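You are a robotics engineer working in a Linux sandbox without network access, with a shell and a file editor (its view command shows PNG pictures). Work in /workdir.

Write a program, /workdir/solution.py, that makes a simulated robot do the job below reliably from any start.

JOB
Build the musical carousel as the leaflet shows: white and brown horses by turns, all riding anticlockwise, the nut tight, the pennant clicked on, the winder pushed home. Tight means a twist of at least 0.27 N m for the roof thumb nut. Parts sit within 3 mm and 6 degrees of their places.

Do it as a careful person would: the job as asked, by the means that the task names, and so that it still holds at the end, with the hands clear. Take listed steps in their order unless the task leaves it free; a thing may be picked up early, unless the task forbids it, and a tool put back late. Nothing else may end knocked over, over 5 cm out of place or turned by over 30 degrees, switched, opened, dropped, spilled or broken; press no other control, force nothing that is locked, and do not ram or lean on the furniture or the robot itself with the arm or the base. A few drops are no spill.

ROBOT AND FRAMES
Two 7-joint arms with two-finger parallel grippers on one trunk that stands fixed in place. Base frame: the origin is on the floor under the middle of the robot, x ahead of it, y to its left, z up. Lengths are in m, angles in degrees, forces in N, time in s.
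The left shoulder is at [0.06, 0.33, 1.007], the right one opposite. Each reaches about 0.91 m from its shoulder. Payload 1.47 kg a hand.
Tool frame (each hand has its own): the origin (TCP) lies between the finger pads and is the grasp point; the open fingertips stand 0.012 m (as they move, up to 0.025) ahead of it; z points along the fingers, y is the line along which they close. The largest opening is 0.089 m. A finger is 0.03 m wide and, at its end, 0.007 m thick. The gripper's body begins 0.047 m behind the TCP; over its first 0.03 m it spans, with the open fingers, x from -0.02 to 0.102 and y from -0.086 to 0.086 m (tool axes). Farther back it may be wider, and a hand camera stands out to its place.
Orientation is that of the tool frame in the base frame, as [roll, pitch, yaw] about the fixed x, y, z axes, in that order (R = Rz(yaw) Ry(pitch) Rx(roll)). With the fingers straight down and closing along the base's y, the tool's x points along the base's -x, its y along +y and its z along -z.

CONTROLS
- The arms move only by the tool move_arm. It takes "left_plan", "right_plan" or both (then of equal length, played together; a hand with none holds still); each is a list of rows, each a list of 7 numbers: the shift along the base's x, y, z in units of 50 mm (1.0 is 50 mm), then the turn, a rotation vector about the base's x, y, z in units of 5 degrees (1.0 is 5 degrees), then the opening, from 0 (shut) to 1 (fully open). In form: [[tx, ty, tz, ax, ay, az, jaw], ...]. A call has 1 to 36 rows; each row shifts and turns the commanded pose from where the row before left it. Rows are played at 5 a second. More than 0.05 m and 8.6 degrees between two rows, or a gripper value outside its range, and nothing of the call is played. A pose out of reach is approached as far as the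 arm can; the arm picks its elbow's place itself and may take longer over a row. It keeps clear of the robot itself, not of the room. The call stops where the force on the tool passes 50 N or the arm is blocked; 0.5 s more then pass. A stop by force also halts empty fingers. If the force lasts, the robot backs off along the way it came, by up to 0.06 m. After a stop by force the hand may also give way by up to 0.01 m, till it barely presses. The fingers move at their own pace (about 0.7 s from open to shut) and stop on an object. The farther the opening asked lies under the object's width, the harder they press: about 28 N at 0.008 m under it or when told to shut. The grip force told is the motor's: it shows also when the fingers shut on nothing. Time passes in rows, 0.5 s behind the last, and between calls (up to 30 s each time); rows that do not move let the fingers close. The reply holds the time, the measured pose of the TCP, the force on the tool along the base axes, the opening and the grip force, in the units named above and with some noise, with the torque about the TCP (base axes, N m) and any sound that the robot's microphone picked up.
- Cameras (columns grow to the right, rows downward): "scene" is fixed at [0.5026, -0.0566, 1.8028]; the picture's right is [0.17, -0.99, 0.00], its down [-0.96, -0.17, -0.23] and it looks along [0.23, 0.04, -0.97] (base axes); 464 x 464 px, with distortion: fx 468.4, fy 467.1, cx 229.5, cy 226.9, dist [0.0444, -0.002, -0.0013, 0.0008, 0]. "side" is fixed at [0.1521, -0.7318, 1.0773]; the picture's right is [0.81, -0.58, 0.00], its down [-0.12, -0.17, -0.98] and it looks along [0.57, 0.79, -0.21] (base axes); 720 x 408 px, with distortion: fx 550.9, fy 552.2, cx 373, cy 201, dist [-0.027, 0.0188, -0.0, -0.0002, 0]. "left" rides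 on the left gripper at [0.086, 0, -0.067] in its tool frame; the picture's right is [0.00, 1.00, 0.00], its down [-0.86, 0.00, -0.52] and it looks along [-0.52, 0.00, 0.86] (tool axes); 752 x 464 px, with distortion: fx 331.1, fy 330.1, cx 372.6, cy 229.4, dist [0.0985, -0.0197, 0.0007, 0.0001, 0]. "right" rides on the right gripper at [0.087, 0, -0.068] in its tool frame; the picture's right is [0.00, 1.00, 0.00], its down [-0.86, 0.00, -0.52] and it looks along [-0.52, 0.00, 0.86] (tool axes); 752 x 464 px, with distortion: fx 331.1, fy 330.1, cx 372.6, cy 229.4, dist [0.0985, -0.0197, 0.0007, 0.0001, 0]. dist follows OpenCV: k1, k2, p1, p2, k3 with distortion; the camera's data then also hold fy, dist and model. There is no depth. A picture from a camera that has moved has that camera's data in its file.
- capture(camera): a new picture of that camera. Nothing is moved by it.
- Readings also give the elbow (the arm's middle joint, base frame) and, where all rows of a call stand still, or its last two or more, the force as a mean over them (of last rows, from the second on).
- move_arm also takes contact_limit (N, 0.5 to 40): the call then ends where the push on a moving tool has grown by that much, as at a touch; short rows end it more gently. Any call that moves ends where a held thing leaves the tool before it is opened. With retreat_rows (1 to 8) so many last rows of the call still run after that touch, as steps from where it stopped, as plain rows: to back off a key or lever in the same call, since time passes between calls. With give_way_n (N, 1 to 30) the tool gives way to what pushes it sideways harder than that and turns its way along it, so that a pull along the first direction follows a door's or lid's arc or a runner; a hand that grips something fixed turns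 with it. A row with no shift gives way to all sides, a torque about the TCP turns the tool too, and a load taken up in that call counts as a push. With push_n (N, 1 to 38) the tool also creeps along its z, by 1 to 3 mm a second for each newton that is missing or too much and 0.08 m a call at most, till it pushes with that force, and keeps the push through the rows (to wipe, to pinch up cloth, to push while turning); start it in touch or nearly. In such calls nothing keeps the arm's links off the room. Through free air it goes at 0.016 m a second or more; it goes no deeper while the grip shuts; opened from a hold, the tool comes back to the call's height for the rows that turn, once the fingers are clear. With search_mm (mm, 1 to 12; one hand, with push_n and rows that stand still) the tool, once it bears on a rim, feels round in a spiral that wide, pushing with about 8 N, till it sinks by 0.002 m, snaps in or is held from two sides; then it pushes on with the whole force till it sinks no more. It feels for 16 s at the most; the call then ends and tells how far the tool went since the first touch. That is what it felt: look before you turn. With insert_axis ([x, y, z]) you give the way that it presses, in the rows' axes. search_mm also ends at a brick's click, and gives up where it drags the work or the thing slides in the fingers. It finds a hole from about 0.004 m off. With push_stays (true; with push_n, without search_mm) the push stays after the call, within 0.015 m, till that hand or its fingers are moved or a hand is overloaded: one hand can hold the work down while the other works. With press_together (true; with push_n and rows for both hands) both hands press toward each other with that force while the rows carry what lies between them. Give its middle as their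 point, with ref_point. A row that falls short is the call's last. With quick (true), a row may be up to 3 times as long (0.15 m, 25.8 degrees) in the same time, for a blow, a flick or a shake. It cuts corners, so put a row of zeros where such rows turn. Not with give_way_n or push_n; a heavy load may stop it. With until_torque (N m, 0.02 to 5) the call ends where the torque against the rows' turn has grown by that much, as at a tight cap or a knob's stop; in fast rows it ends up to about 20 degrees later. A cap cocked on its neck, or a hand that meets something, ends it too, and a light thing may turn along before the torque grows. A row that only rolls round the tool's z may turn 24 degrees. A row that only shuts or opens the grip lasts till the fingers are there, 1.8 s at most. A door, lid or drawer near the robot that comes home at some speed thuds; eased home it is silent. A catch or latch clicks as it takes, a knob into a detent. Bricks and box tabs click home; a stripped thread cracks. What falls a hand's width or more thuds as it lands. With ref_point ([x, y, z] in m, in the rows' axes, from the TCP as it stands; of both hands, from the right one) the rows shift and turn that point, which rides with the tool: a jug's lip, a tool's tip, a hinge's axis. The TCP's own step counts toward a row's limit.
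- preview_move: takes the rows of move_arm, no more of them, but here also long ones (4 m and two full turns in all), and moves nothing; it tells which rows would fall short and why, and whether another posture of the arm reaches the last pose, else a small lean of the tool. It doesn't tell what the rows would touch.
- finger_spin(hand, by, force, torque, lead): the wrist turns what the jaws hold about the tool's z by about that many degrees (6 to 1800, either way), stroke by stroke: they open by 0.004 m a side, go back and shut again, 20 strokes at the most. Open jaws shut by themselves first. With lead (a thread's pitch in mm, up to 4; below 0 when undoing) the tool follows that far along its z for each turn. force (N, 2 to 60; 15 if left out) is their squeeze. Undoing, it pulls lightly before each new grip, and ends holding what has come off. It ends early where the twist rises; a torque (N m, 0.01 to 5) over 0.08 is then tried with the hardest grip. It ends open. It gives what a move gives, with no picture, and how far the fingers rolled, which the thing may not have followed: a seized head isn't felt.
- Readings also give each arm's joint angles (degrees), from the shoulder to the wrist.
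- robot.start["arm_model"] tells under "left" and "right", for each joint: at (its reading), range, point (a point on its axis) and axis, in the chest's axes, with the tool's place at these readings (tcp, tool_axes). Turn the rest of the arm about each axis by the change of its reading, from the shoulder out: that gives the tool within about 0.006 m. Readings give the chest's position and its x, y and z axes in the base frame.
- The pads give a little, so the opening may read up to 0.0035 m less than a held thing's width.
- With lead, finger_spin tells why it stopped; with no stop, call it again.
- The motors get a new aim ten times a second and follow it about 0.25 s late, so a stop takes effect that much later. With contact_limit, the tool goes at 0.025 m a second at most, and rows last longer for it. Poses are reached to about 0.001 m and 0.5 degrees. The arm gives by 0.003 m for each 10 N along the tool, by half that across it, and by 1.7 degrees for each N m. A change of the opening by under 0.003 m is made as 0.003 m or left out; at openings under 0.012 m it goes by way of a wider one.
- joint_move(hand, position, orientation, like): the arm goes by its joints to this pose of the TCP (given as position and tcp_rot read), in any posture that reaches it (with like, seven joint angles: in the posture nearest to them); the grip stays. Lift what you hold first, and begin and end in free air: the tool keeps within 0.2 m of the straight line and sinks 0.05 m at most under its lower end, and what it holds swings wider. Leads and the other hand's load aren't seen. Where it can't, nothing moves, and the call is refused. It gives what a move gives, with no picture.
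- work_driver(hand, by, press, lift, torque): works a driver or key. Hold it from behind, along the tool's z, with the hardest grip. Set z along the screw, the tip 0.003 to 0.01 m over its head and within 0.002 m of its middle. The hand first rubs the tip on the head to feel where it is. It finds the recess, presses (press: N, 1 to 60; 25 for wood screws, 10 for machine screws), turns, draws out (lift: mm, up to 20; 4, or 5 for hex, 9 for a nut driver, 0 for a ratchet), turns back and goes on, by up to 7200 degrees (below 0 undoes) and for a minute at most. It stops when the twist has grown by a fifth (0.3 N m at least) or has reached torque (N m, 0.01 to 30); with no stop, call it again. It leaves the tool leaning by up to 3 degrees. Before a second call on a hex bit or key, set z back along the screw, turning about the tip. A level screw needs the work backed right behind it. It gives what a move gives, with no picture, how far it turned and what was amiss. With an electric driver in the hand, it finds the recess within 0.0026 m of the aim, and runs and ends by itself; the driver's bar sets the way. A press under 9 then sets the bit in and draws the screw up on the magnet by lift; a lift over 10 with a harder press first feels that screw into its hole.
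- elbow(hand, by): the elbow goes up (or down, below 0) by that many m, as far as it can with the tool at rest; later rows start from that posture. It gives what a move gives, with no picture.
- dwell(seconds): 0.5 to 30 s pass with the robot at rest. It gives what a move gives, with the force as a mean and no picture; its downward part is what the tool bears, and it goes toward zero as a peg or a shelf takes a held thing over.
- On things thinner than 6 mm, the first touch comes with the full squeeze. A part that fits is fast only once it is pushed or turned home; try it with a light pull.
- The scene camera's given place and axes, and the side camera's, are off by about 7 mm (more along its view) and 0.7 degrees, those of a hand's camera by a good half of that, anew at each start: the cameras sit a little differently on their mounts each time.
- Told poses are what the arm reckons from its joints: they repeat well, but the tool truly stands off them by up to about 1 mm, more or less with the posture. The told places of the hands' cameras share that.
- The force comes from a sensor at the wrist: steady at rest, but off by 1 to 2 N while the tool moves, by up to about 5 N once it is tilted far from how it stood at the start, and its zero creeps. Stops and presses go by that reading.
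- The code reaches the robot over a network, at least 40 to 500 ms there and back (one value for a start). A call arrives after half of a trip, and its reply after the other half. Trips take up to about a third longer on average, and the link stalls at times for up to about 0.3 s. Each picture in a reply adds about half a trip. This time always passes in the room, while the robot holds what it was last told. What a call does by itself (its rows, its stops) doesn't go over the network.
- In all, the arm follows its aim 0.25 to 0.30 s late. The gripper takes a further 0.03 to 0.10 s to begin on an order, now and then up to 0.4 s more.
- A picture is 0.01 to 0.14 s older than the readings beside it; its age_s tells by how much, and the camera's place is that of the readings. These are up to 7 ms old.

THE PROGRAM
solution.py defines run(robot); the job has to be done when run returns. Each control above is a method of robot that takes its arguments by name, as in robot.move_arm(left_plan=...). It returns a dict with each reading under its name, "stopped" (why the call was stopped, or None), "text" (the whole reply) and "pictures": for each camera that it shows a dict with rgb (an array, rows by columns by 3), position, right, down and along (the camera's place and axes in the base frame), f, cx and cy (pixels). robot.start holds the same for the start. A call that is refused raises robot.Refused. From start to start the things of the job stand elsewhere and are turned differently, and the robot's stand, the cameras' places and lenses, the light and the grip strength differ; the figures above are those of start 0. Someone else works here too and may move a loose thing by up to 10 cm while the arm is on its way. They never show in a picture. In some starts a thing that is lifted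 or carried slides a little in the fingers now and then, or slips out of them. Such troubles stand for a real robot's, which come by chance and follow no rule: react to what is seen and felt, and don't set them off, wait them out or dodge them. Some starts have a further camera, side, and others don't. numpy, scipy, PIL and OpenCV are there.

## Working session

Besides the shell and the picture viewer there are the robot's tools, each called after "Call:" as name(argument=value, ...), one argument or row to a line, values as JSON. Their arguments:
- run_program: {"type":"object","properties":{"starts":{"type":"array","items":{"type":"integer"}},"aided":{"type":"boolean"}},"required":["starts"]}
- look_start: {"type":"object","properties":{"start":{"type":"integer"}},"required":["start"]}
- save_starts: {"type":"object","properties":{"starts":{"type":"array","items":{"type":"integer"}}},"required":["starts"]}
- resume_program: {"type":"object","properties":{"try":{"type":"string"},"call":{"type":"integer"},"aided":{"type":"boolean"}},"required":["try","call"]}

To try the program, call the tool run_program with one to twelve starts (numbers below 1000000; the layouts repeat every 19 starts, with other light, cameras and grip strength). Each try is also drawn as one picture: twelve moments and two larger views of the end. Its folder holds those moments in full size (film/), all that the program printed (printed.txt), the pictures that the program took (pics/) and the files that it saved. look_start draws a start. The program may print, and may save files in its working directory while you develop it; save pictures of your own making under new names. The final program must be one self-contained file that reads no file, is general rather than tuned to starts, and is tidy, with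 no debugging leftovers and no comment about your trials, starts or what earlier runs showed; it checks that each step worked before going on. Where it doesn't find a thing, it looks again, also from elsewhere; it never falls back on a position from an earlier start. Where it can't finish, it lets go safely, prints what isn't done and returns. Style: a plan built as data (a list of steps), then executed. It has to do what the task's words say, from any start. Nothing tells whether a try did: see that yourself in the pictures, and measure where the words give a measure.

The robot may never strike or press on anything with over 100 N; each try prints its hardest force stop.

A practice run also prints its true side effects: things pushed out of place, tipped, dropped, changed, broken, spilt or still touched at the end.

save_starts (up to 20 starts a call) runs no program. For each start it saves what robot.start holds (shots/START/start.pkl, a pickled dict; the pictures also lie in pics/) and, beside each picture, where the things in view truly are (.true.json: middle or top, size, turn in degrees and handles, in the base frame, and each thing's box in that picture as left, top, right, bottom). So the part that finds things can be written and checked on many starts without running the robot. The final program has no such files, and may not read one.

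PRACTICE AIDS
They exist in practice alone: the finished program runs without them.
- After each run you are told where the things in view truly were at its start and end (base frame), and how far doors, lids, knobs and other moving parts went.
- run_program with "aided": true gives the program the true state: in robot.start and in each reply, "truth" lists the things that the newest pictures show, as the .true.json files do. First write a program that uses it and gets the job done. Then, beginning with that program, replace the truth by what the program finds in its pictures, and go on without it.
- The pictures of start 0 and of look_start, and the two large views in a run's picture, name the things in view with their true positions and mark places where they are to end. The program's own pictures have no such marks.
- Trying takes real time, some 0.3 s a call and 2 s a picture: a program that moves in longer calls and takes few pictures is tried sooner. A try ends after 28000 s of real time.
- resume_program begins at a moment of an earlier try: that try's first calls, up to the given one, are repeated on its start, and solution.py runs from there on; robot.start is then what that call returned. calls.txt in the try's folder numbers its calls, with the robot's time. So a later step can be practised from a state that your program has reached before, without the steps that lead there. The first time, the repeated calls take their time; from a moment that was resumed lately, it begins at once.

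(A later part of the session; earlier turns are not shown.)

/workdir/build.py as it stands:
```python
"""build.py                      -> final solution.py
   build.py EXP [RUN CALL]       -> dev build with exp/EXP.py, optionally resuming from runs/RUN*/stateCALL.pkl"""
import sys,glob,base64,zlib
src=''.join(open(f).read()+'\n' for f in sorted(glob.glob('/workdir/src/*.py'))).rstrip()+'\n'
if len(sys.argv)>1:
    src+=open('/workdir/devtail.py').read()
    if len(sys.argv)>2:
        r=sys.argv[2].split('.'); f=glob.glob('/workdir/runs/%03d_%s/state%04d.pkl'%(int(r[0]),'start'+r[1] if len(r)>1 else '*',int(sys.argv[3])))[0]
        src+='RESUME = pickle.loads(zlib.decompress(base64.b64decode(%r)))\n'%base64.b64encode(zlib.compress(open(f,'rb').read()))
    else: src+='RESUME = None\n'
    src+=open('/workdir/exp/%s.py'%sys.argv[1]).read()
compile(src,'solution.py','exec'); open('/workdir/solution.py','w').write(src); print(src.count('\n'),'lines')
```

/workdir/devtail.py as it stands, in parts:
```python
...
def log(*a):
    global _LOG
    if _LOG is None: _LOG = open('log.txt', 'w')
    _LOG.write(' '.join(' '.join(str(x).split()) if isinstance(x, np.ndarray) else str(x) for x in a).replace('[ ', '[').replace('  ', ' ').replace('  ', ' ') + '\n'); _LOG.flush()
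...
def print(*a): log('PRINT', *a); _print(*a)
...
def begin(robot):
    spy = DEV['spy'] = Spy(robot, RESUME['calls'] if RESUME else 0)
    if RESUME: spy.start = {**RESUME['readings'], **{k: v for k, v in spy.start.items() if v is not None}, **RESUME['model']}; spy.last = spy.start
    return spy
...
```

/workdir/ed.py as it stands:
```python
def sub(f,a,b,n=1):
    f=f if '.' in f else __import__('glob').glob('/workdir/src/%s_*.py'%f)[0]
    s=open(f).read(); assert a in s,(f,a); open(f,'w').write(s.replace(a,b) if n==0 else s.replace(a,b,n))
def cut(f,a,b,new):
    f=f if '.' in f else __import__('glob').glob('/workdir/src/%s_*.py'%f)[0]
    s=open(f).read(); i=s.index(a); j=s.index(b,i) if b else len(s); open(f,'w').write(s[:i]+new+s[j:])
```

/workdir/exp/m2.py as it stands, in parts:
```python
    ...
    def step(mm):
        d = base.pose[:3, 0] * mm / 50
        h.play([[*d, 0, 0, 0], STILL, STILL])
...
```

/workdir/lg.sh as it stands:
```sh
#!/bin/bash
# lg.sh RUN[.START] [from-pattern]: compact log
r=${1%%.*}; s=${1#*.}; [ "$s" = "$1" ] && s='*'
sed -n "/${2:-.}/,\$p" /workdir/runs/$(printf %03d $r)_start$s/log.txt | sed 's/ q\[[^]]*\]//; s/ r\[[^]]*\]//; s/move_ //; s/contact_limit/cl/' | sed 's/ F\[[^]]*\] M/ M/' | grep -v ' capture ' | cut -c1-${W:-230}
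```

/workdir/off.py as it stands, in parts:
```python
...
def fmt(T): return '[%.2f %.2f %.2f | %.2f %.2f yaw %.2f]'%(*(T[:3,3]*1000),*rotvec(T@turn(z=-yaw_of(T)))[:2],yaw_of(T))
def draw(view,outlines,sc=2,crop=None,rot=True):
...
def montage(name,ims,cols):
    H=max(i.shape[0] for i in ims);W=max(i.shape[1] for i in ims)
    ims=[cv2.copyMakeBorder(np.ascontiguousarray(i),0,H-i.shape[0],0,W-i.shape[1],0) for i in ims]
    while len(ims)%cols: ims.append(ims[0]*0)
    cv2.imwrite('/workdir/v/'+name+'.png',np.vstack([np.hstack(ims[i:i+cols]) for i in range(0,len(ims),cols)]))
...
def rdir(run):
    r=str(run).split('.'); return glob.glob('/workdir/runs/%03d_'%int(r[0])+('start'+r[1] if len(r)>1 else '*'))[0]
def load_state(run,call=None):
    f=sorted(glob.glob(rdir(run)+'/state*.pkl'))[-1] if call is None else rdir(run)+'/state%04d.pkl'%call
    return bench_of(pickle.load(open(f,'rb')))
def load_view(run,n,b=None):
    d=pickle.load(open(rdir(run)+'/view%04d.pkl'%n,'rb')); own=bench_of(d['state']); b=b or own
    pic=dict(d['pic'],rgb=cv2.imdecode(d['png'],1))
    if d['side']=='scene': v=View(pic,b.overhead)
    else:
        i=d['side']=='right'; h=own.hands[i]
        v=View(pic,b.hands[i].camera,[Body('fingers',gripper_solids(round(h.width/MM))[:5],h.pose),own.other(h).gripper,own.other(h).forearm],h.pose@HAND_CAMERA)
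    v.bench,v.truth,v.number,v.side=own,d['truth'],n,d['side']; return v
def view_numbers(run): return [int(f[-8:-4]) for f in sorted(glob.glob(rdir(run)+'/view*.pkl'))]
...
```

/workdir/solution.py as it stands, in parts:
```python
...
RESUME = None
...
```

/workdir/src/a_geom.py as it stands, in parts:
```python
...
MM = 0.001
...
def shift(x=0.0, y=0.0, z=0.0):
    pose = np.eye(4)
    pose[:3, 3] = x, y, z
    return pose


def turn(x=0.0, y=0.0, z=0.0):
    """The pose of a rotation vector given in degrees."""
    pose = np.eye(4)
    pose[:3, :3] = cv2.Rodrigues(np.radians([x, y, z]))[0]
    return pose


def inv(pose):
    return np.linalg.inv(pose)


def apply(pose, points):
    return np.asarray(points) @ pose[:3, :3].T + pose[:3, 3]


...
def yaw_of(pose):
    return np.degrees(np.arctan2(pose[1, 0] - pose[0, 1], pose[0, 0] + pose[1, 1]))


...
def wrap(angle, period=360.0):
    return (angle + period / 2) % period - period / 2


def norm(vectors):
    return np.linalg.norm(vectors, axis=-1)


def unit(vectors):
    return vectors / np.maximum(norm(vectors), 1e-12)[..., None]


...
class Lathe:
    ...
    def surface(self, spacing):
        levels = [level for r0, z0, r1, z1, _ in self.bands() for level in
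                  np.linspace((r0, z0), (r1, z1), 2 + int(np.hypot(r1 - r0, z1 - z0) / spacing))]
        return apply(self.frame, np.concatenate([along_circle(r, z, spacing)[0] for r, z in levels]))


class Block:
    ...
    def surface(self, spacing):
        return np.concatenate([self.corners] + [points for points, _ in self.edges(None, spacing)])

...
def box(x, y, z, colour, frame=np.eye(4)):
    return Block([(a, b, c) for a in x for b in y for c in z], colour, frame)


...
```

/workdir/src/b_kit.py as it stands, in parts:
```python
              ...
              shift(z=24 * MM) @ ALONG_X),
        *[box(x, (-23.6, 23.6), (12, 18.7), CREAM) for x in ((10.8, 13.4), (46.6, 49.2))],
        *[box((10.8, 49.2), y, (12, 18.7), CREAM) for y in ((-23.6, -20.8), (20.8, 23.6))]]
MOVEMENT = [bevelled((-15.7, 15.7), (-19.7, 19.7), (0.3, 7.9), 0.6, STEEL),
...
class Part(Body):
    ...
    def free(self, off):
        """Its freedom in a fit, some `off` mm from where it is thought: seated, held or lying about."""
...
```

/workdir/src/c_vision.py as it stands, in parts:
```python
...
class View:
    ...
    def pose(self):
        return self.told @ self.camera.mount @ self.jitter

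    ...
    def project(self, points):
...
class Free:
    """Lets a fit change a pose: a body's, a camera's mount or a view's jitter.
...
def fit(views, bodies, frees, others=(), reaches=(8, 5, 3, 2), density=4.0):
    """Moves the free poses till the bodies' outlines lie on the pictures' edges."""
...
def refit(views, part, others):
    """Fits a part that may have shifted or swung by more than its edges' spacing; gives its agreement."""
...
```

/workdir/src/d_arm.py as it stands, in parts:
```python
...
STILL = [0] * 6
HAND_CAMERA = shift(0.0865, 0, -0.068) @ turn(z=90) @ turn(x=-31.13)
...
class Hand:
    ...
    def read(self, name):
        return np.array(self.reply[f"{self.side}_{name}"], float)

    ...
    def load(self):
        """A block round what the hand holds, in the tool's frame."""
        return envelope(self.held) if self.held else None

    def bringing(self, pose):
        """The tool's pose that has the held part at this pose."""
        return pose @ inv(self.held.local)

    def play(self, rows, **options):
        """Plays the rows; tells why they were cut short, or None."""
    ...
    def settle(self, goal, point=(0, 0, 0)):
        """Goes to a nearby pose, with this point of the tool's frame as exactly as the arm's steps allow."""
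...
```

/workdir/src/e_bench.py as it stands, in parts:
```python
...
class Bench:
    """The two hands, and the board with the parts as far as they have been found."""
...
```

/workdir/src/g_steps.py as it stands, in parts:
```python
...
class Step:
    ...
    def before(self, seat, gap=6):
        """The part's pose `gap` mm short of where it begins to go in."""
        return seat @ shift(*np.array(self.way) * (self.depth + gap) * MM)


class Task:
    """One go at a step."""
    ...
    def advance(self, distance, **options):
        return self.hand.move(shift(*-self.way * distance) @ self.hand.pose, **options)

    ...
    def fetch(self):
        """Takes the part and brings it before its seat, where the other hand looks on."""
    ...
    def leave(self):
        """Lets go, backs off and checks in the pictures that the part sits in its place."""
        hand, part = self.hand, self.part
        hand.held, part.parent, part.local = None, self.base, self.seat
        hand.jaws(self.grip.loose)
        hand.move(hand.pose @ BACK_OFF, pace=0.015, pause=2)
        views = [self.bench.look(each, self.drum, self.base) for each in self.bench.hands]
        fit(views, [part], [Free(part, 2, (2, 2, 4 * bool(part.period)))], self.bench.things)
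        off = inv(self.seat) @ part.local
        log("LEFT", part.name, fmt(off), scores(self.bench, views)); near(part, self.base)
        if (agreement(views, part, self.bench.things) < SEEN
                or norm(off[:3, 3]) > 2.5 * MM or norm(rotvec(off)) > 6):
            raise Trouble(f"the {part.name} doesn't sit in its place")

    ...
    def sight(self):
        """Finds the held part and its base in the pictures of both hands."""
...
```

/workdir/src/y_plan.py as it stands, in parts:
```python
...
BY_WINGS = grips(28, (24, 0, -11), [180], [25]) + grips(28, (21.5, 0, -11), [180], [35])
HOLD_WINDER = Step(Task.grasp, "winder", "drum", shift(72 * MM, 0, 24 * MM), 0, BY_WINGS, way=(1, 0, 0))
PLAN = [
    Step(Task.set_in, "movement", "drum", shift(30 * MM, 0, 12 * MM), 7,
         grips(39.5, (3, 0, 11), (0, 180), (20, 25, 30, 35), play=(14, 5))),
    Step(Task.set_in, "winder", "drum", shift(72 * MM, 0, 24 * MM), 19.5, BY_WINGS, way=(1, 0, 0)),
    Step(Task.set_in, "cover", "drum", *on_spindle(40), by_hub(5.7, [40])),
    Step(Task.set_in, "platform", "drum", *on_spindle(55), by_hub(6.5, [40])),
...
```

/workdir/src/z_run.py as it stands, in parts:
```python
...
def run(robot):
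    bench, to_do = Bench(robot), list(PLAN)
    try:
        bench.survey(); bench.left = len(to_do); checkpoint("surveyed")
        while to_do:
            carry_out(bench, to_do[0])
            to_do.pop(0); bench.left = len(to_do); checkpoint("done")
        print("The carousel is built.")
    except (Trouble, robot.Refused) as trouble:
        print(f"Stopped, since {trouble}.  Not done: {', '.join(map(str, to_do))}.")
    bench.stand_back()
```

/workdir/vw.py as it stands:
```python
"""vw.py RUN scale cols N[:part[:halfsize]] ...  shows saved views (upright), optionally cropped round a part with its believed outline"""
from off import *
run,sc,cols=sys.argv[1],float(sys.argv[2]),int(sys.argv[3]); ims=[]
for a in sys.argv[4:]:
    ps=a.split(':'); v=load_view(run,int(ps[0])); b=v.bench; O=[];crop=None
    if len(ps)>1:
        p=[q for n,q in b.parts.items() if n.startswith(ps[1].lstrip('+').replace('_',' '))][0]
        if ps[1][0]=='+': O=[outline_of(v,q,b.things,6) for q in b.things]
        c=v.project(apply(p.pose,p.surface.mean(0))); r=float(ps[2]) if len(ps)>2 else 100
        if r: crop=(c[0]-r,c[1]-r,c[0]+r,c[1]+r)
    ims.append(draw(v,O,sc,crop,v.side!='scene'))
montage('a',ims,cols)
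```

```bash
cd /workdir && for r in 011 012 013 014 015; do echo == $r; grep -E "winder|^AT|push|press" runs/${r}_start0/log.txt | sed 's/carousel //g; s/ q\[[^]]*\]//; s/ r\[[^]]*\]//' | cut -c1-190 | tail -12; done
```

```text
== 011
TAKE winder [-0.06 -0.05 0.13 | 0.01 0.00 yaw 0.37] err [-0.10 0.33 0.43 | -0.03 0.01 yaw -0.07] 0.8
TRUTH drum [0.7, -0.012, 0.854] yaw -92.0 tilt 0 z[0.749, 0.96]; winder [0.696, -0.106, 0.773] yaw -93.0 tilt 2 z[0.769, 0.777];
TRUTH drum [0.7, -0.011, 0.854] yaw -93.0 tilt 0 z[0.749, 0.96]; music movement [0.699, -0.04, 0.774] yaw -93.0 tilt 0 z[0.761, 0.787]; winder [0.697, -0.083, 0.773] yaw -93.0 tilt 1 z[0.77,
TRUTH drum [0.701, -0.009, 0.854] yaw -92.0 tilt 0 z[0.749, 0.96]; music movement [0.7, -0.038, 0.774] yaw -93.0 tilt 0 z[0.761, 0.787]; winder [0.698, -0.081, 0.773] yaw -93.0 tilt 1 z[0.76
CHECKPOINT 77 pressed cpu 7
== 012
 #69 move_ r n5 {'push_n': 10, 'press_together': True} t197 p[697.4 -103. 790.4] F[-0.9 -9.7 -0.1] M[-0.84 -7.89 0.15] T[-0.23 0.05 0.05] w28.1 g23
TRUTH drum [0.701, -0.009, 0.854] yaw -92.0 tilt 0 z[0.749, 0.96]; winder [0.698, -0.081, 0.773] yaw -93.0 tilt 1 z[0.769, 0.776];
 #71 move_ l n5 {'push_n': 20, 'press_together': True} t200 p[706.8 73.8 790.4] F[-2.4 19.4 3.6] M[-2.3 17.18 3.11] T[0.29 0.13 -0.28] w41.0 g2
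 #71 move_ r n5 {'push_n': 20, 'press_together': True} t200 p[699.8 -98. 790. ] F[ 0.3 -15.7 0.6] M[-0.45 -14.82 0.32] T[-0.25 0.03 0. ] w28.1 g28
TRUTH drum [0.703, -0.01, 0.854] yaw -92.0 tilt 0 z[0.749, 0.96]; winder [0.7, -0.082, 0.773] yaw -92.0 tilt 1 z[0.769, 0.776];
 #73 move_ l n5 {'push_n': 30, 'press_together': True} t202 p[709.6 71.4 790.2] F[-1.6 30. 4.3] M[-2.04 27.66 3.82] T[0.46 0.15 -0.54] w40.2 g8
 #73 move_ r n5 {'push_n': 30, 'press_together': True} t202 p[703.2 -97.4 790.1] F[-1.2 -27.5 1.3] M[-1.4 -24.99 1.29] T[-0.42 0.03 0.21] w28.1 g27
TRUTH drum [0.706, -0.012, 0.854] yaw -92.0 tilt 0 z[0.749, 0.96]; winder [0.704, -0.084, 0.773] yaw -93.0 tilt 1 z[0.769, 0.776];
 #75 move_ l n5 {'push_n': 38, 'press_together': True} t204 p[710.5 70.9 790.3] F[-4.4 38.8 5.8] M[-3.16 36.03 4.98] T[0.59 0.08 -0.54] w40.2 g7
 #75 move_ r n5 {'push_n': 38, 'press_together': True} t204 p[705. -97.7 790.2] F[-4.1 -36.5 3.5] M[-4.17 -34.51 3.22] T[-0.55 0.13 0.38] w28.1 g28
TRUTH drum [0.707, -0.012, 0.854] yaw -91.0 tilt 0 z[0.749, 0.96]; winder [0.705, -0.084, 0.773] yaw -93.0 tilt 1 z[0.77, 0.776];
CHECKPOINT 76 pressed cpu 1
== 013
TRUTH drum [0.7, -0.011, 0.854] yaw -93.0 tilt 0 z[0.749, 0.96]; winder [0.696, -0.091, 0.773] yaw -93.0 tilt 1 z[0.77, 0.776];
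 #80 move_ l n5 {'push_n': 12, 'press_together': True} t210 p[705.6 74.3 790. ] F[-0.3 10.7 1. ] M[-0.94 7.77 1.05] T[0.21 0.06 -0.08] w40.6 g2
 #80 move_ r n5 {'push_n': 12, 'press_together': True} t210 p[698. -102.9 790.7] F[-1.8 -11.5 0.3] M[-1.33 -8.93 0.29] T[-0.2 0.02 0.06] w28.1 g23
TRUTH drum [0.702, -0.009, 0.854] yaw -92.0 tilt 0 z[0.749, 0.96]; winder [0.699, -0.081, 0.773] yaw -93.0 tilt 1 z[0.769, 0.776];
TRUTH drum [0.7, -0.005, 0.854] yaw -93.0 tilt 0 z[0.749, 0.96]; winder [0.696, -0.086, 0.773] yaw -93.0 tilt 1 z[0.77, 0.776];
== 014
 #74 move_ l n8 {'push_n': 10, 'press_together': True} t206 p[705.8 74.4 790.1] F[-0.9 9.9 1.1] M[-0.95 7.76 1.04] T[0.18 0.09 -0.04] w40.6 g2
 #74 move_ r n8 {'push_n': 10, 'press_together': True} t206 p[695.6 -124.6 787.5] F[-1.6 -9.6 0.3] M[-1.46 -8.12 0.3 ] T[-0.13 0.03 0.04] w0.0 g22
TRUTH drum [0.702, -0.009, 0.854] yaw -92.0 tilt 0 z[0.749, 0.96]; winder [0.7, -0.081, 0.773] yaw -91.0 tilt 2 z[0.769, 0.777];
 #76 move_ l n8 {'push_n': 25, 'press_together': True} t209 p[708.8 73.9 790.4] F[-2.3 26.1 4.2] M[-1.63 21.93 3.34] T[0.41 0.12 -0.13] w41.0 g2
 #76 move_ r n8 {'push_n': 25, 'press_together': True} t209 p[699.2 -124.1 787.8] F[-2.1 -24.5 1.2] M[-2.79 -20.97 1.06] T[-0.34 0. 0.02] w0.0 g22
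TRUTH drum [0.706, -0.009, 0.854] yaw -91.0 tilt 0 z[0.749, 0.96]; winder [0.704, -0.081, 0.773] yaw -92.0 tilt 3 z[0.768, 0.777];
 #78 move_ l n8 {'push_n': 38, 'press_together': True} t213 p[711.5 74.5 790. ] F[-1. 1.5 0.7] M[-1.44 36.29 4.39] T[0.03 0.03 -0.06] w35.9 g1 STOP stopped in row 8 (left hand): the arm was 
 #78 move_ r n8 {'push_n': 38, 'press_together': True} t213 p[703.4 -124.5 788. ] F[-0.1 -0.9 -0.2] M[-3.69 -34.82 2.32] T[0.01 0.04 0.03] w0.0 g6 STOP stopped in row 8 (left hand): the arm 
TRUTH drum [0.709, -0.01, 0.854] yaw -91.0 tilt 0 z[0.749, 0.96]; winder [0.708, -0.082, 0.773] yaw -91.0 tilt 3 z[0.768, 0.777];
 #80 move_ l n8 {'push_n': 1, 'press_together': True} t214 p[711.5 73.7 789.6] F[0.1 0.7 -0.1] T[0.06 0.02 -0.03] w40.2 g0 STOP stopped in row 1 (right hand): the held thing left the tool; t
 #80 move_ r n8 {'push_n': 1, 'press_together': True} t214 p[703.8 -124.7 788.4] F[0.2 -1.3 0. ] T[-0.02 0.02 0.02] w2.0 g0 STOP stopped in row 1 (right hand): the held thing left the tool; 
TRUTH drum [0.709, -0.009, 0.854] yaw -91.0 tilt 0 z[0.749, 0.96]; winder [0.708, -0.087, 0.772] yaw -90.0 tilt 2 z[0.769, 0.776];
== 015
AT [0.57 0.72 143.77 | -0.13 -0.30 yaw 0.22]
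AT [0.47 0.43 113.57 | -0.13 -0.30 yaw 0.22]
AT [0.37 -0.07 83.37 | -0.13 -0.30 yaw 0.22]
AT [0.96 0.35 53.37 | -0.13 -0.30 yaw 0.22]
AT [0.76 0.15 23.37 | -0.13 -0.30 yaw 0.22]
AT [0.89 -0.15 0.47 | -0.14 -0.23 yaw 0.26]
AT [-0.23 -0.21 128.39 | -0.14 0.08 yaw -0.13]
AT [-0.20 -0.11 98.09 | -0.14 0.08 yaw -0.13]
AT [-0.56 -0.34 67.79 | -0.14 0.08 yaw -0.13]
AT [-0.49 -0.24 37.69 | -0.14 0.16 yaw -0.07]
AT [-0.56 -0.15 8.19 | -0.14 0.16 yaw -0.07]
AT [-0.47 -0.24 0.49 | -0.14 0.16 yaw -0.07]
```

```bash
cd /workdir && python vw.py 27.0 4 2 72:+winder:60 72:winder:60 71:+winder:60 71:winder:60
```

```text
(no output)
```

View /workdir/v/a.png

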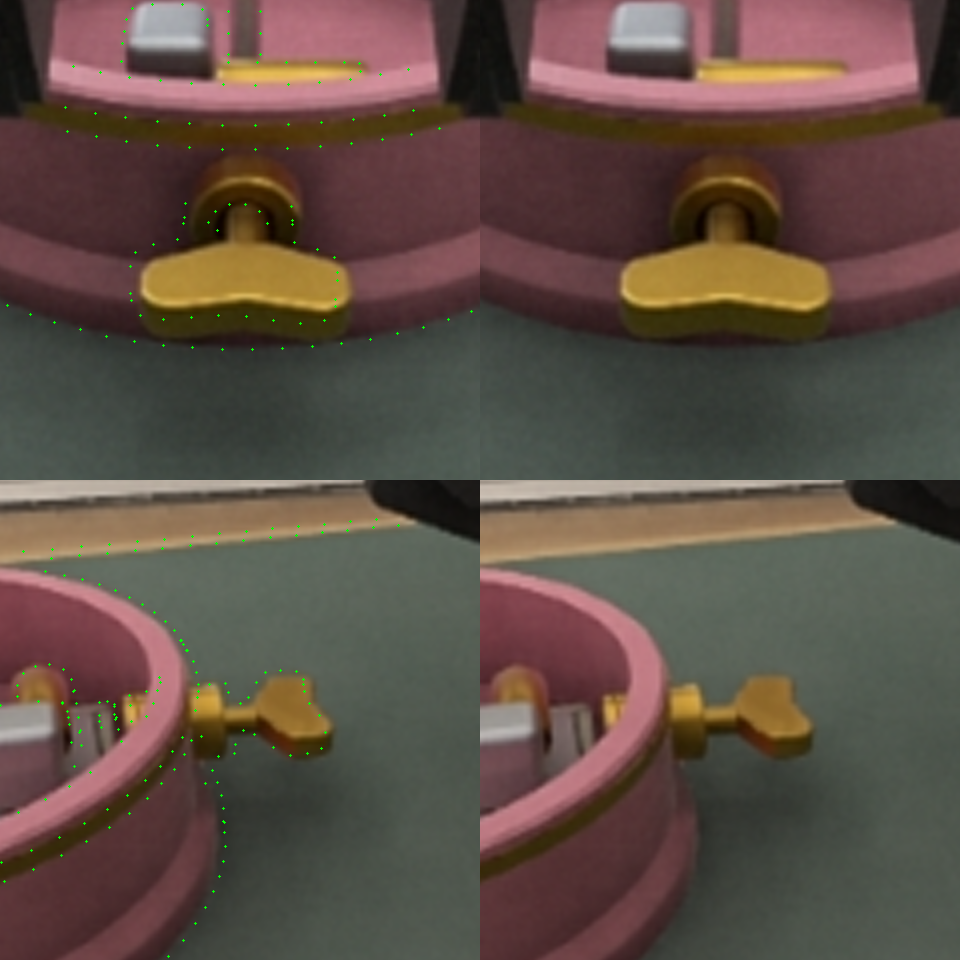

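```bash
cd /workdir && cat > tr.py <<'E'
"""tr.py RUN step word...: true poses relative to the drum through a run"""
from off import *
def rel(T,x):
    d=[t for t in T if t['name']=='carousel drum']
    if not d: return None
    d=d[0]; K=shift(*d['centre'][:2],0.749)@turn(z=d['yaw'])@shift(-0.00145)
    return apply(inv(K),x['centre'])*1000,wrap(x['yaw']-d['yaw']),x['tilt']
if __name__=='__main__':
  out=[]
  for n in view_numbers(sys.argv[1])[::int(sys.argv[2])]:
    d=pickle.load(open(rdir(sys.argv[1])+'/view%04d.pkl'%n,'rb')); T=d['truth']
    r=[rel(T,x) for x in T if any(w in x['name'] for w in sys.argv[3:])]
    if r and r[0]: out.append('#%d t%.0f '%(n,d['state']['readings']['time'])+' '.join('(%.0f %.0f %.0f) y%.0f t%d'%(*a,b,c) for a,b,c in r))
  print('; '.join(out))
E
for r in 15 17 18 21; do python tr.py $r 5 winder; done; python tr.py 27.4 4 winder; ./lg.sh 27.2 "lined movement" | grep -E "SIGHT|TRUE|PECK" | head -15 | cut -c1-150; grep -E "^(STEP|LEFT|ASKEW|TRUE.*(hor|plat)|PECK)" runs/027_start4/log.txt | tail -32 | cut -c1-130
```

```text
#72 t200 (74 1 24) y0 t2; #99 t266 (74 1 24) y0 t2
#124 t319 (75 1 24) y0 t2; #146 t372 (75 1 24) y0 t2; #174 t423 (75 1 24) y0 t3; #199 t483 (75 1 24) y0 t3; #221 t538 (75 1 24) y0 t3; #243 t583 (75 1 24) y0 t5
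#226 t552 (74 1 24) y0 t3; #251 t612 (74 1 24) y0 t3; #269 t654 (74 1 24) y0 t3
#401 t914 (74 0 24) y0 t4; #416 t932 (74 0 24) y0 t4
#3 t9 (-165 -49 15) y0 t0; #11 t29 (-165 -49 15) y0 t0; #20 t54 (-165 -49 15) y0 t0; #38 t108 (-165 -49 15) y0 t0; #50 t130 (-165 -49 15) y0 t0; #68 t161 (96 -1 24) y0 t0; #84 t196 (73 1 24) y0 t3; #93 t222 (73 1 24) y0 t3; #101 t242 (73 1 24) y0 t3; #127 t289 (74 0 24) y0 t2; #144 t329 (74 0 24) y0 t2; #170 t382 (74 0 24) y0 t2; #188 t419 (74 0 24) y0 t2; #206 t453 (74 0 24) y0 t2; #224 t491 (74 0 24) y0 t2; #241 t511 (74 0 24) y0 t2; #252 t543 (74 0 24) y0 t2; #261 t565 (74 0 24) y0 t2
SIGHT [0.79 0.43 -0.35 | 0.50 -0.22 yaw 0.14] base [-0.65 -0.37 -0.02 | 0.00 0.00 yaw -0.33] [0.68, 0.53, 0.67, 0.67]
TRUE movement [0.703, -0.012, 0.787] off [0.91 -1.18 0.03] yaw -92.0 believed -91.3 tilt 0 [0.774, 0.8]
PECK [0.21 -0.34 6.91 | -0.00 -0.35 yaw -0.10]
SIGHT [-0.21 -0.00 -0.10 | -0.04 0.04 yaw 0.14] base [-0.29 -0.08 -0.02 | 0.00 0.00 yaw 0.03] [0.69, 0.55, 0.62, 0.67]
TRUE movement [0.702, -0.012, 0.788] off [0.38 -1.71 0.1 ] yaw -92.0 believed -91.9 tilt 1 [0.775, 0.801]
PECK [-0.12 0.66 6.76 | -0.03 -0.23 yaw -0.02]
SIGHT [-0.07 0.02 -0.01 | 0.06 0.12 yaw -0.01] base [-0.06 -0.05 -0.02 | 0.00 0.00 yaw 0.05] [0.68, 0.53, 0.66, 0.67]
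TRUE movement [0.703, -0.012, 0.788] off [0.37 -2.37 0.08] yaw -92.0 believed -91.9 tilt 1 [0.775, 0.801]
PECK [0.76 -0.27 6.81 | 0.03 -0.22 yaw -0.06]
SIGHT [0.04 -0.02 -0.00 | -0.03 -0.18 yaw 0.01] base [-0.10 0.01 -0.03 | 0.00 0.00 yaw 0.01] [0.68, 0.54, 0.65, 0.67]
TRUE movement [0.703, -0.013, 0.788] off [1.14 -2.48 0.12] yaw -93.0 believed -91.9 tilt 1 [0.775, 0.801]
PECK [-0.01 0.62 6.99 | 0.00 -0.29 yaw -0.05]
SIGHT [-0.07 0.02 -0.01 | 0.00 0.01 yaw -0.02] base [-0.05 -0.03 -0.03 | 0.00 0.00 yaw 0.08] [0.69, 0.53, 0.67, 0.67]
TRUE movement [0.703, -0.012, 0.788] off [0.27 -2.11 0.04] yaw -93.0 believed -91.9 tilt 1 [0.775, 0.801]
PECK [0.07 0.87 6.59 | 0.00 -0.39 yaw -0.16]
STEP set in the winder right heading 180 tilt 25 [20.87 0.00 17.79 | -0.00 -155.00 yaw 180.00]
PECK [12.41 -0.60 0.27 | -0.61 -0.11 yaw 0.37]
LEFT winder [1.84 -0.18 -0.68 | -0.99 1.55 yaw 0.20] dru 79/756 cov 81/26 pla 68/51 roo 68/201 col 63/151 mov 58/138 swhor 64/399 
STEP set in the cover left heading 30 tilt 40 [-3.93 -2.27 34.44 | -70.00 121.24 yaw 30.00]
PECK [-0.37 0.24 164.20 | 0.00 0.25 yaw 0.03]
LEFT cover [0.01 0.35 -0.16 | 0.06 -0.09 yaw 0.00] dru 73/311 cov 84/261 pla 82/205 roo 69/185 col 86/69 fwhor 80/101 swhor 78/176
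STEP set in the platform left heading -90 tilt 40 [0.00 4.53 35.24 | 140.00 -0.00 yaw -90.00]
TRUE platform [0.622, 0.269, 0.758] off [-0.32 -0.29 -0.53] yaw -91.0 believed -1.3 tilt 0 [0.749, 0.767]
TRUE platform [0.704, -0.014, 0.976] off [-0.23 0.34 -0.32] yaw -91.0 believed -1.1 tilt 0 [0.966, 0.985]
PECK [-0.42 -0.37 150.25 | 0.01 -0.25 yaw -0.08]
LEFT platform [-0.11 0.47 0.32 | -0.41 -0.13 yaw -4.76] dru 84/346 cov 61/76 pla 78/670 roo 84/391 col 78/64 fwhor 79/46 swhor 84/
TRUE platform [0.704, -0.013, 0.813] off [-0.39 0.37 -0.78] yaw -95.0 believed -5.2 tilt 0 [0.804, 0.822]
STEP mount the first brown horse right heading -20 tilt 40 [4.25 -1.55 96.73 | -47.88 -131.56 yaw -20.00]
TRUE first brown horse [0.639, -0.198, 0.797] off [-0.04 0.04 0.07] yaw -92.0 believed -91.5 tilt 6 [0.746, 0.847]
TRUE first brown horse [0.708, 0.031, 0.874] off [-0.28 -0.21 0.19] yaw 175.0 believed 174.9 tilt 0 [0.826, 0.922]
PECK [-0.61 0.04 5.71 | 0.02 -0.06 yaw 0.16]
ASKEW -5.015902390488122
LEFT first brown horse [-0.67 0.13 0.22 | 1.00 2.88 yaw 1.10] dru 81/368 cov 86/62 pla 80/593 roo 80/343 col 82/41 fwhor 75/82 swh
TRUE first brown horse [0.704, 0.034, 0.854] off [-0.37 -0.51 -0.2 ] yaw 180.0 believed 178.8 tilt 5 [0.804, 0.904]
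TRUE platform [0.704, -0.014, 0.814] off [-0.3 -0.63 0.26] yaw -92.0 believed -2.4 tilt 3 [0.801, 0.827]
STEP mount the first white horse right heading 40 tilt 40 [-3.46 -2.91 96.73 | -89.99 107.25 yaw 40.00]
TRUE first white horse [0.571, -0.332, 0.797] off [-0.25 -0.23 -0.18] yaw -92.0 believed -91.1 tilt 6 [0.746, 0.847]
TRUE first white horse [0.659, -0.008, 0.873] off [-0.11 -0.64 -0.25] yaw -91.0 believed -91.0 tilt 3 [0.824, 0.923]
PECK [-0.02 0.02 11.10 | 0.21 0.18 yaw 0.39]
TRUE first white horse [0.659, -0.009, 0.874] off [-0.24 -0.56 0.08] yaw -92.0 believed -91.7 tilt 3 [0.825, 0.923]
PECK [0.23 0.43 9.57 | 0.07 -0.28 yaw 0.04]
TRUE first white horse [0.659, -0.009, 0.874] off [-0.57 -0.38 0.54] yaw -93.0 believed -92.3 tilt 3 [0.824, 0.923]
PECK [-0.25 0.15 6.06 | -0.13 -0.35 yaw -0.47]
ASKEW -1.9842962425724693
LEFT first white horse [0.56 0.52 -0.54 | 2.33 -2.10 yaw -1.11] dru 83/381 cov 90/93 pla 81/547 roo 82/217 col 83/145 fwhor 79/502
TRUE first white horse [0.656, -0.011, 0.855] off [-0.85 -0.57 0.36] yaw -91.0 believed -90.5 tilt 6 [0.805, 0.905]
TRUE platform [0.704, -0.014, 0.814] off [-0.52 -1.1 -0.04] yaw -89.0 believed 0.6 tilt 3 [0.8, 0.827]
```

```bash
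cd /workdir && cat > sg.py <<'E'
"""sg.py RUN N part base half scale: redo a sight offline from views N, N+1 and draw it"""
from off import *
def pair(run,a):
    n=[k for k in view_numbers(run) if k>=a][:2]
    v2=load_view(run,n[1]); b=v2.bench; v1=load_view(run,n[0],b)
    held=[h.held for h in b.hands if h.held]
    for v in (v1,v2):
        fit([v],[t for t in b.things if t not in held],[Free(v,1,0.1)],held); h=b.hands[v.side=='right']
        h.error=v.pose@inv(h.told@HAND_CAMERA@h.camera.mount); v.fingers[0].pose=h.pose
    return b,[v1,v2]
def off_true(v,p):
    c=apply(p.pose,(p.surface.min(0)+p.surface.max(0))/2); x=min([x for x in v.truth if x['name'].endswith(p.name.split()[-1])],key=lambda x:norm(c-x['centre']))
    return (np.array(x['centre'])-c)*1000
if __name__=='__main__':
    b,vs=pair(sys.argv[1],int(sys.argv[2])); p,base=[b.parts[a.replace('_',' ')] for a in sys.argv[3:5]]; r,sc=map(float,sys.argv[5:7])
    refit(vs,p,b.things); O=fit(vs,[p,base],[p.free(.5),base.free(.3),Free(vs[1],.3,0)],b.things,(3,2),2.5)
    print(off_true(vs[1],p),off_true(vs[1],base),fmt(inv(base.pose)@p.pose)); ims=[]
    for v in vs:
        c=v.project(p.middle); ims+=[draw(v,o,sc,(c[0]-r,c[1]-r*.7,c[0]+r,c[1]+r*.7)) for o in (O,[])]
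    montage('a',ims,2)
E
grep -n -B2 -E "^REFIT" runs/027_start2/log.txt | grep capture | head -8 | tr '\n' ' '; python sg.py 27.2 49 movement drum 90 3
```

```text
39- #34 capture right 40- #35 capture left 52- #43 capture right 53- #44 capture left 61- #48 capture right 62- #49 capture left 73- #56 capture right 74- #57 capture left REFIT [0.64 0.6  0.6  0.41 0.16 0.6  0.41 0.28 0.6  0.32 0.31 0.6  0.29 0.3  0.25 0.6  0.6  0.42]
[ 0.95 -3.33  0.2 ] [ 0.95 -1.71 -0.91] [29.71 -0.02 25.49 | 0.28 0.83 yaw -0.52]
```

View /workdir/v/a.png

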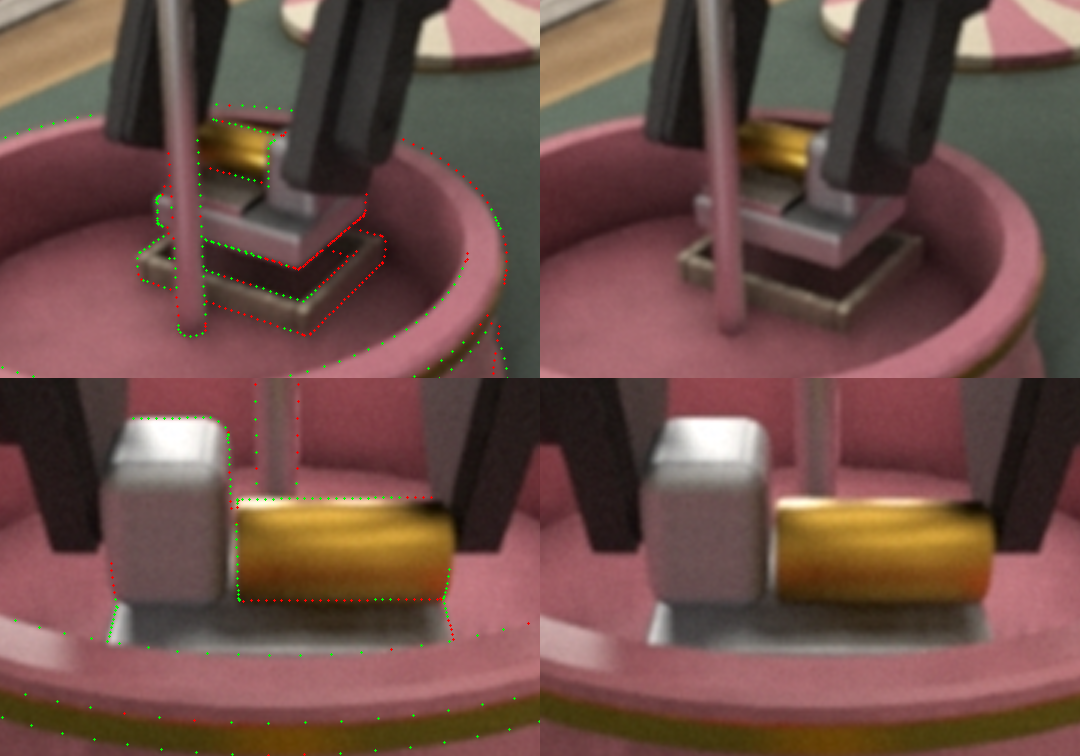

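```bash
cd /workdir && for n in 34 43 56 48; do python sg.py 27.2 $n movement drum 170 1.6 | tail -1; done; python - <<'E'
from off import *
for r in ('27.0','27.1','27.2','27.4'):
    b=load_state(r); print(r,[fmt(h.camera.mount) for h in b.hands],[fmt(inv(h.told)@h.pose) for h in b.hands])
E
./lg.sh 27.2 "lined movement" | sed -n 4,22p | cut -c1-120
```

```text
[ 0.82 -0.91 -0.08] [ 0.75 -0.99 -0.97] [30.69 -0.03 24.71 | 0.41 -0.41 yaw 0.60]
[ 0.33 -1.37  0.01] [ 0.86 -1.23 -0.95] [30.51 -0.50 25.64 | -0.06 -0.53 yaw 0.07]
[ 1.12 -2.23  0.05] [ 0.92 -1.47 -0.91] [30.87 -0.22 25.64 | 0.00 -0.48 yaw 0.09]
[ 0.34 -2.1   0.07] [ 0.94 -1.41 -0.93] [29.87 0.54 25.60 | 0.08 -0.27 yaw -0.03]
27.0 ['[-1.05 2.24 -10.06 | -0.24 -0.28 yaw 0.08]', '[0.63 -0.66 -6.64 | 0.19 0.31 yaw -0.25]'] ['[-0.24 -0.37 0.12 | -0.02 -0.09 yaw 0.04]', '[-0.41 0.05 0.71 | -0.08 0.00 yaw 0.02]']
27.1 ['[-2.98 -2.60 -5.87 | -0.29 0.20 yaw -0.32]', '[1.16 0.84 3.29 | -0.14 0.38 yaw 0.38]'] ['[0.78 0.55 -0.23 | -0.01 -0.02 yaw 0.06]', '[-0.19 0.32 0.46 | 0.01 0.01 yaw -0.04]']
27.2 ['[-2.04 -1.38 1.03 | 0.35 0.55 yaw 0.17]', '[1.34 0.32 -2.38 | 0.28 -0.22 yaw -0.10]'] ['[0.04 0.14 0.11 | -0.02 0.07 yaw 0.08]', '[-0.32 0.12 -0.30 | 0.01 -0.00 yaw -0.02]']
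27.4 ['[0.52 3.01 13.92 | -0.60 0.17 yaw -0.55]', '[3.84 -0.88 1.36 | -0.24 -0.19 yaw -0.22]'] ['[-0.23 -0.43 0.23 | -0.00 0.03 yaw -0.05]', '[0.36 -0.02 -0.22 | -0.01 0.02 yaw -0.01]']
TRUE movement [0.703, -0.012, 0.787] off [0.91 -1.18 0.03] yaw -92.0 believed -91.3 tilt 0 [0.774, 0.8]
 #36 r n2 t107 p[703.1 -10.2 811.4] F[-0.1 0. -0.4] T[0. -0.02 0. ] w38.7 g28
 #37 r n2 t108 p[701.7 -9.4 811.8] F[0.1 0. -0.3] T[-0.01 0.02 0. ] w38.7 g28
 #38 r n2 t109 p[703. -10.3 811.1] F[-0.1 -0.1 -0.4] T[0.01 -0.02 -0.01] w38.7 g27
 #39 r n2 t110 p[702.6 -9.1 811. ] F[0. 0. -0.6] T[0. 0. 0.] w38.7 g27
 #40 r n2 t111 p[701.5 -9.4 812. ] F[0.1 0. -0.4] T[0. 0.01 0. ] w38.7 g27
 #41 r n8 {'cl': 1.5} t113 p[702.1 -10. 808.8] F[-0.1 0.4 0.5] T[-0.02 -0.02 0. ] w38.7 g27 STOP stopped in row 5 (right
PECK [0.21 -0.34 6.91 | -0.00 -0.35 yaw -0.10]
 #42 r n4 t114 p[701.9 -10.1 815.5] M[0.1 -0.09 -0.44] T[0. 0. 0.] w38.7 g27
REFIT [0.67 0.63 0.63 0.5 0.16 0.63 0.39 0.64 0.43 0.3 0.3 0.64 0.33 0.29 0.29 0.63 0.63 0.46]
SIGHT [-0.21 -0.00 -0.10 | -0.04 0.04 yaw 0.14] base [-0.29 -0.08 -0.02 | 0.00 0.00 yaw 0.03] [0.69, 0.55, 0.62, 0.67]
TRUE movement [0.702, -0.012, 0.788] off [0.38 -1.71 0.1 ] yaw -92.0 believed -91.9 tilt 1 [0.775, 0.801]
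 #45 r n2 t118 p[702.8 -9.4 811.3] F[0. 0. -0.5] T[0. 0. 0.] w38.7 g28
 #46 r n8 {'cl': 1.5} t119 p[703.1 -9.6 808.7] F[-0.2 0. 0.6] T[0. -0.04 0. ] w38.7 g27 STOP stopped in row 5 (right han
PECK [-0.12 0.66 6.76 | -0.03 -0.23 yaw -0.02]
 #47 r n4 t120 p[703. -9.7 815.5] M[0.03 -0.11 -0.47] T[0.04 0.01 0.01] w38.7 g27
REFIT [0.66 0.62 0.62 0.47 0.17 0.62 0.36 0.41 0.62 0.31 0.3 0.25 0.31 0.26 0.24 0.62 0.61 0.49]
SIGHT [-0.07 0.02 -0.01 | 0.06 0.12 yaw -0.01] base [-0.06 -0.05 -0.02 | 0.00 0.00 yaw 0.05] [0.68, 0.53, 0.66, 0.67]
TRUE movement [0.703, -0.012, 0.788] off [0.37 -2.37 0.08] yaw -92.0 believed -91.9 tilt 1 [0.775, 0.801]
```

View /workdir/v/a.png

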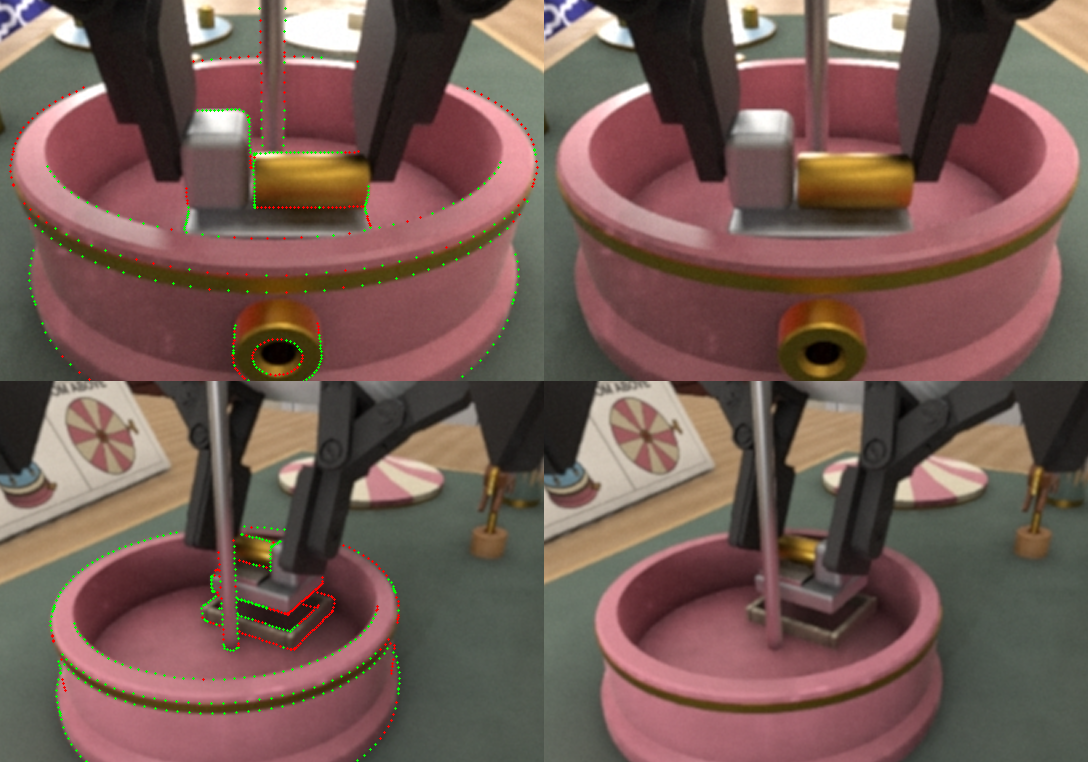

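```bash
cd /workdir
python - <<'E'
from ed import *
sub('y','shift(72 * MM, 0, 24 * MM), 19.5','shift(73.6 * MM, 0, 24 * MM), 18'); sub('y','shift(72 * MM','shift(73.6 * MM')
sub('b','''        *[box(x, (-23.6, 23.6), (12, 18.7), CREAM) for x in ((10.8, 13.4), (46.6, 49.2))],
        *[box((10.8, 49.2), y, (12, 18.7), CREAM) for y in ((-23.6, -20.8), (20.8, 23.6))]]''','''        *[box(x, (-23.1, 23.1), (12, 18.5), MIRROR) for x in ((11, 13.5), (46.5, 49))],
        *[box((11, 49), y, (12, 18.5), MIRROR) for y in ((-23.1, -20.6), (20.6, 23.1))]]''')
sub('g','''        hand.held, part.parent, part.local = None, self.base, self.seat
''','''        hand.held, part.parent, part.local = None, self.base, self.step.seat
''')
sub('g','off = inv(self.seat) @ part.local','off = inv(self.step.seat) @ part.local')
E
cat > exp/m8.py <<'E'
@guarded
def run(robot):
    b = Bench(begin(robot)); st = PLAN[len(PLAN) - RESUME['bench']['left']]
    if b.parts['platform'].parent: b.parts['platform'].local = b.parts['platform'].local @ turn(z=-90 * round(yaw_of(b.parts['platform'].local) / 90))
    t = Task(b, st); t.fetch(); h = t.hand; rng = np.random.default_rng(1)
    for i in range(10):
        t.sight(); off = unit(rng.normal(size=2)) * (1.0 + 0.6 * (i % 2)) * MM; f = (2, 4)[i >= 6]
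        h.settle(h.bringing(st.before(t.goal @ shift(*off), 2.5)), t.part.local[:3, 3])
        t.advance(9 * MM, pace=0.0015, contact_limit=1.5, pause=1); a = fmt(inv(t.goal) @ t.part.pose); t0 = h.reply['time']
        if t.to_go > (st.depth - 4) * MM:
            h.play([STILL] * 2, push_n=f, search_mm=3, insert_axis=(-t.way).tolist())
        log('RES', f, a, fmt(inv(t.goal) @ t.part.pose), '%.1f' % (h.reply['time'] - t0), h.read('force'), str(h.reply['stopped'])[:150])
        t.advance(t.to_go - (st.depth + 6) * MM, pause=1); t.advance(t.to_go - (st.depth + 6) * MM, pause=3)
    t.sight()
E
grep CHECKPOINT runs/027_start[24]/log.txt | cut -d' ' -f2,3 | tr '\n' ' '; python build.py m8 27.2 25
```

```text
25 surveyed 33 lined 88 trouble 123 trouble 25 surveyed 37 lined 47 done 61 lined 75 trouble 115 lined 128 done 142 lined 155 done 169 lined 185 done 196 lined 206 done 217 lined 242 done 242 trouble 268 trouble 1732 lines
```

Call:
resume_program(
  try="027_start2",
  call=25,
  aided=true,
)

```text
start 2: the program ran to its end; ended at 224 s after 93 calls; force stops 0; side effects: mc movement is still touched; picture: runs/028_start2/film.png
truly, at the start (base frame, m): carousel drum middle [0.704, 0.017, 0.854], turned -92.0 degrees; music movement middle [0.584, 0.188, 0.762], turned -92.0 degrees; drum cover middle [0.782, 0.297, 0.756], turned -92.0 degrees; carousel platform middle [0.622, 0.304, 0.758], turned -92.0 degrees; white carousel horse middle [0.571, -0.114, 0.797], turned -92.0 degrees; brown carousel horse middle [0.569, -0.204, 0.797], turned -92.0 degrees; white carousel horse middle [0.566, -0.294, 0.797], turned -92.0 degrees; brown carousel horse middle [0.635, -0.161, 0.797], turned -92.0 degrees; mirror column middle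 [0.63, -0.264, 0.792], turned -92.0 degrees; carousel roof middle [0.756, -0.258, 0.769], turned -92.0 degrees; carousel winder middle [0.659, 0.185, 0.764], turned -92.0 degrees; roof thumb nut middle [0.577, 0.113, 0.761], turned -92.0 degrees; carousel pennant middle [0.572, -0.024, 0.768], turned -92.0 degrees
truly, at the end (base frame, m): carousel drum middle [0.702, 0.02, 0.854], turned -93.0 degrees; music movement middle [0.7, -0.008, 0.787], turned -94.0 degrees; drum cover middle [0.782, 0.297, 0.756], turned -92.0 degrees; carousel platform middle [0.622, 0.304, 0.758], turned -92.0 degrees; white carousel horse middle [0.572, -0.116, 0.797], turned -92.0 degrees; brown carousel horse middle [0.569, -0.206, 0.797], turned -92.0 degrees; white carousel horse middle [0.567, -0.296, 0.797], turned -92.0 degrees; brown carousel horse middle [0.635, -0.163, 0.797], turned -92.0 degrees; mirror column middle [0.63, -0.264, 0.792], turned -92.0 degrees; carousel roof middle [0.756, -0.258, 0.769], turned -92.0 degrees; carousel winder middle [0.659, 0.185, 0.764], turned -92.0 degrees; roof thumb nut middle [0.577, 0.113, 0.761], turned -92.0 degrees; carousel pennant middle [0.572, -0.024, 0.768], turned -92.0 degrees; carousel project board middle [0.704, 0.019, 0.751], turned -92.0 degrees; carousel leaflet middle [1.02, -0.017, 0.873], turned -85.0 degrees
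```

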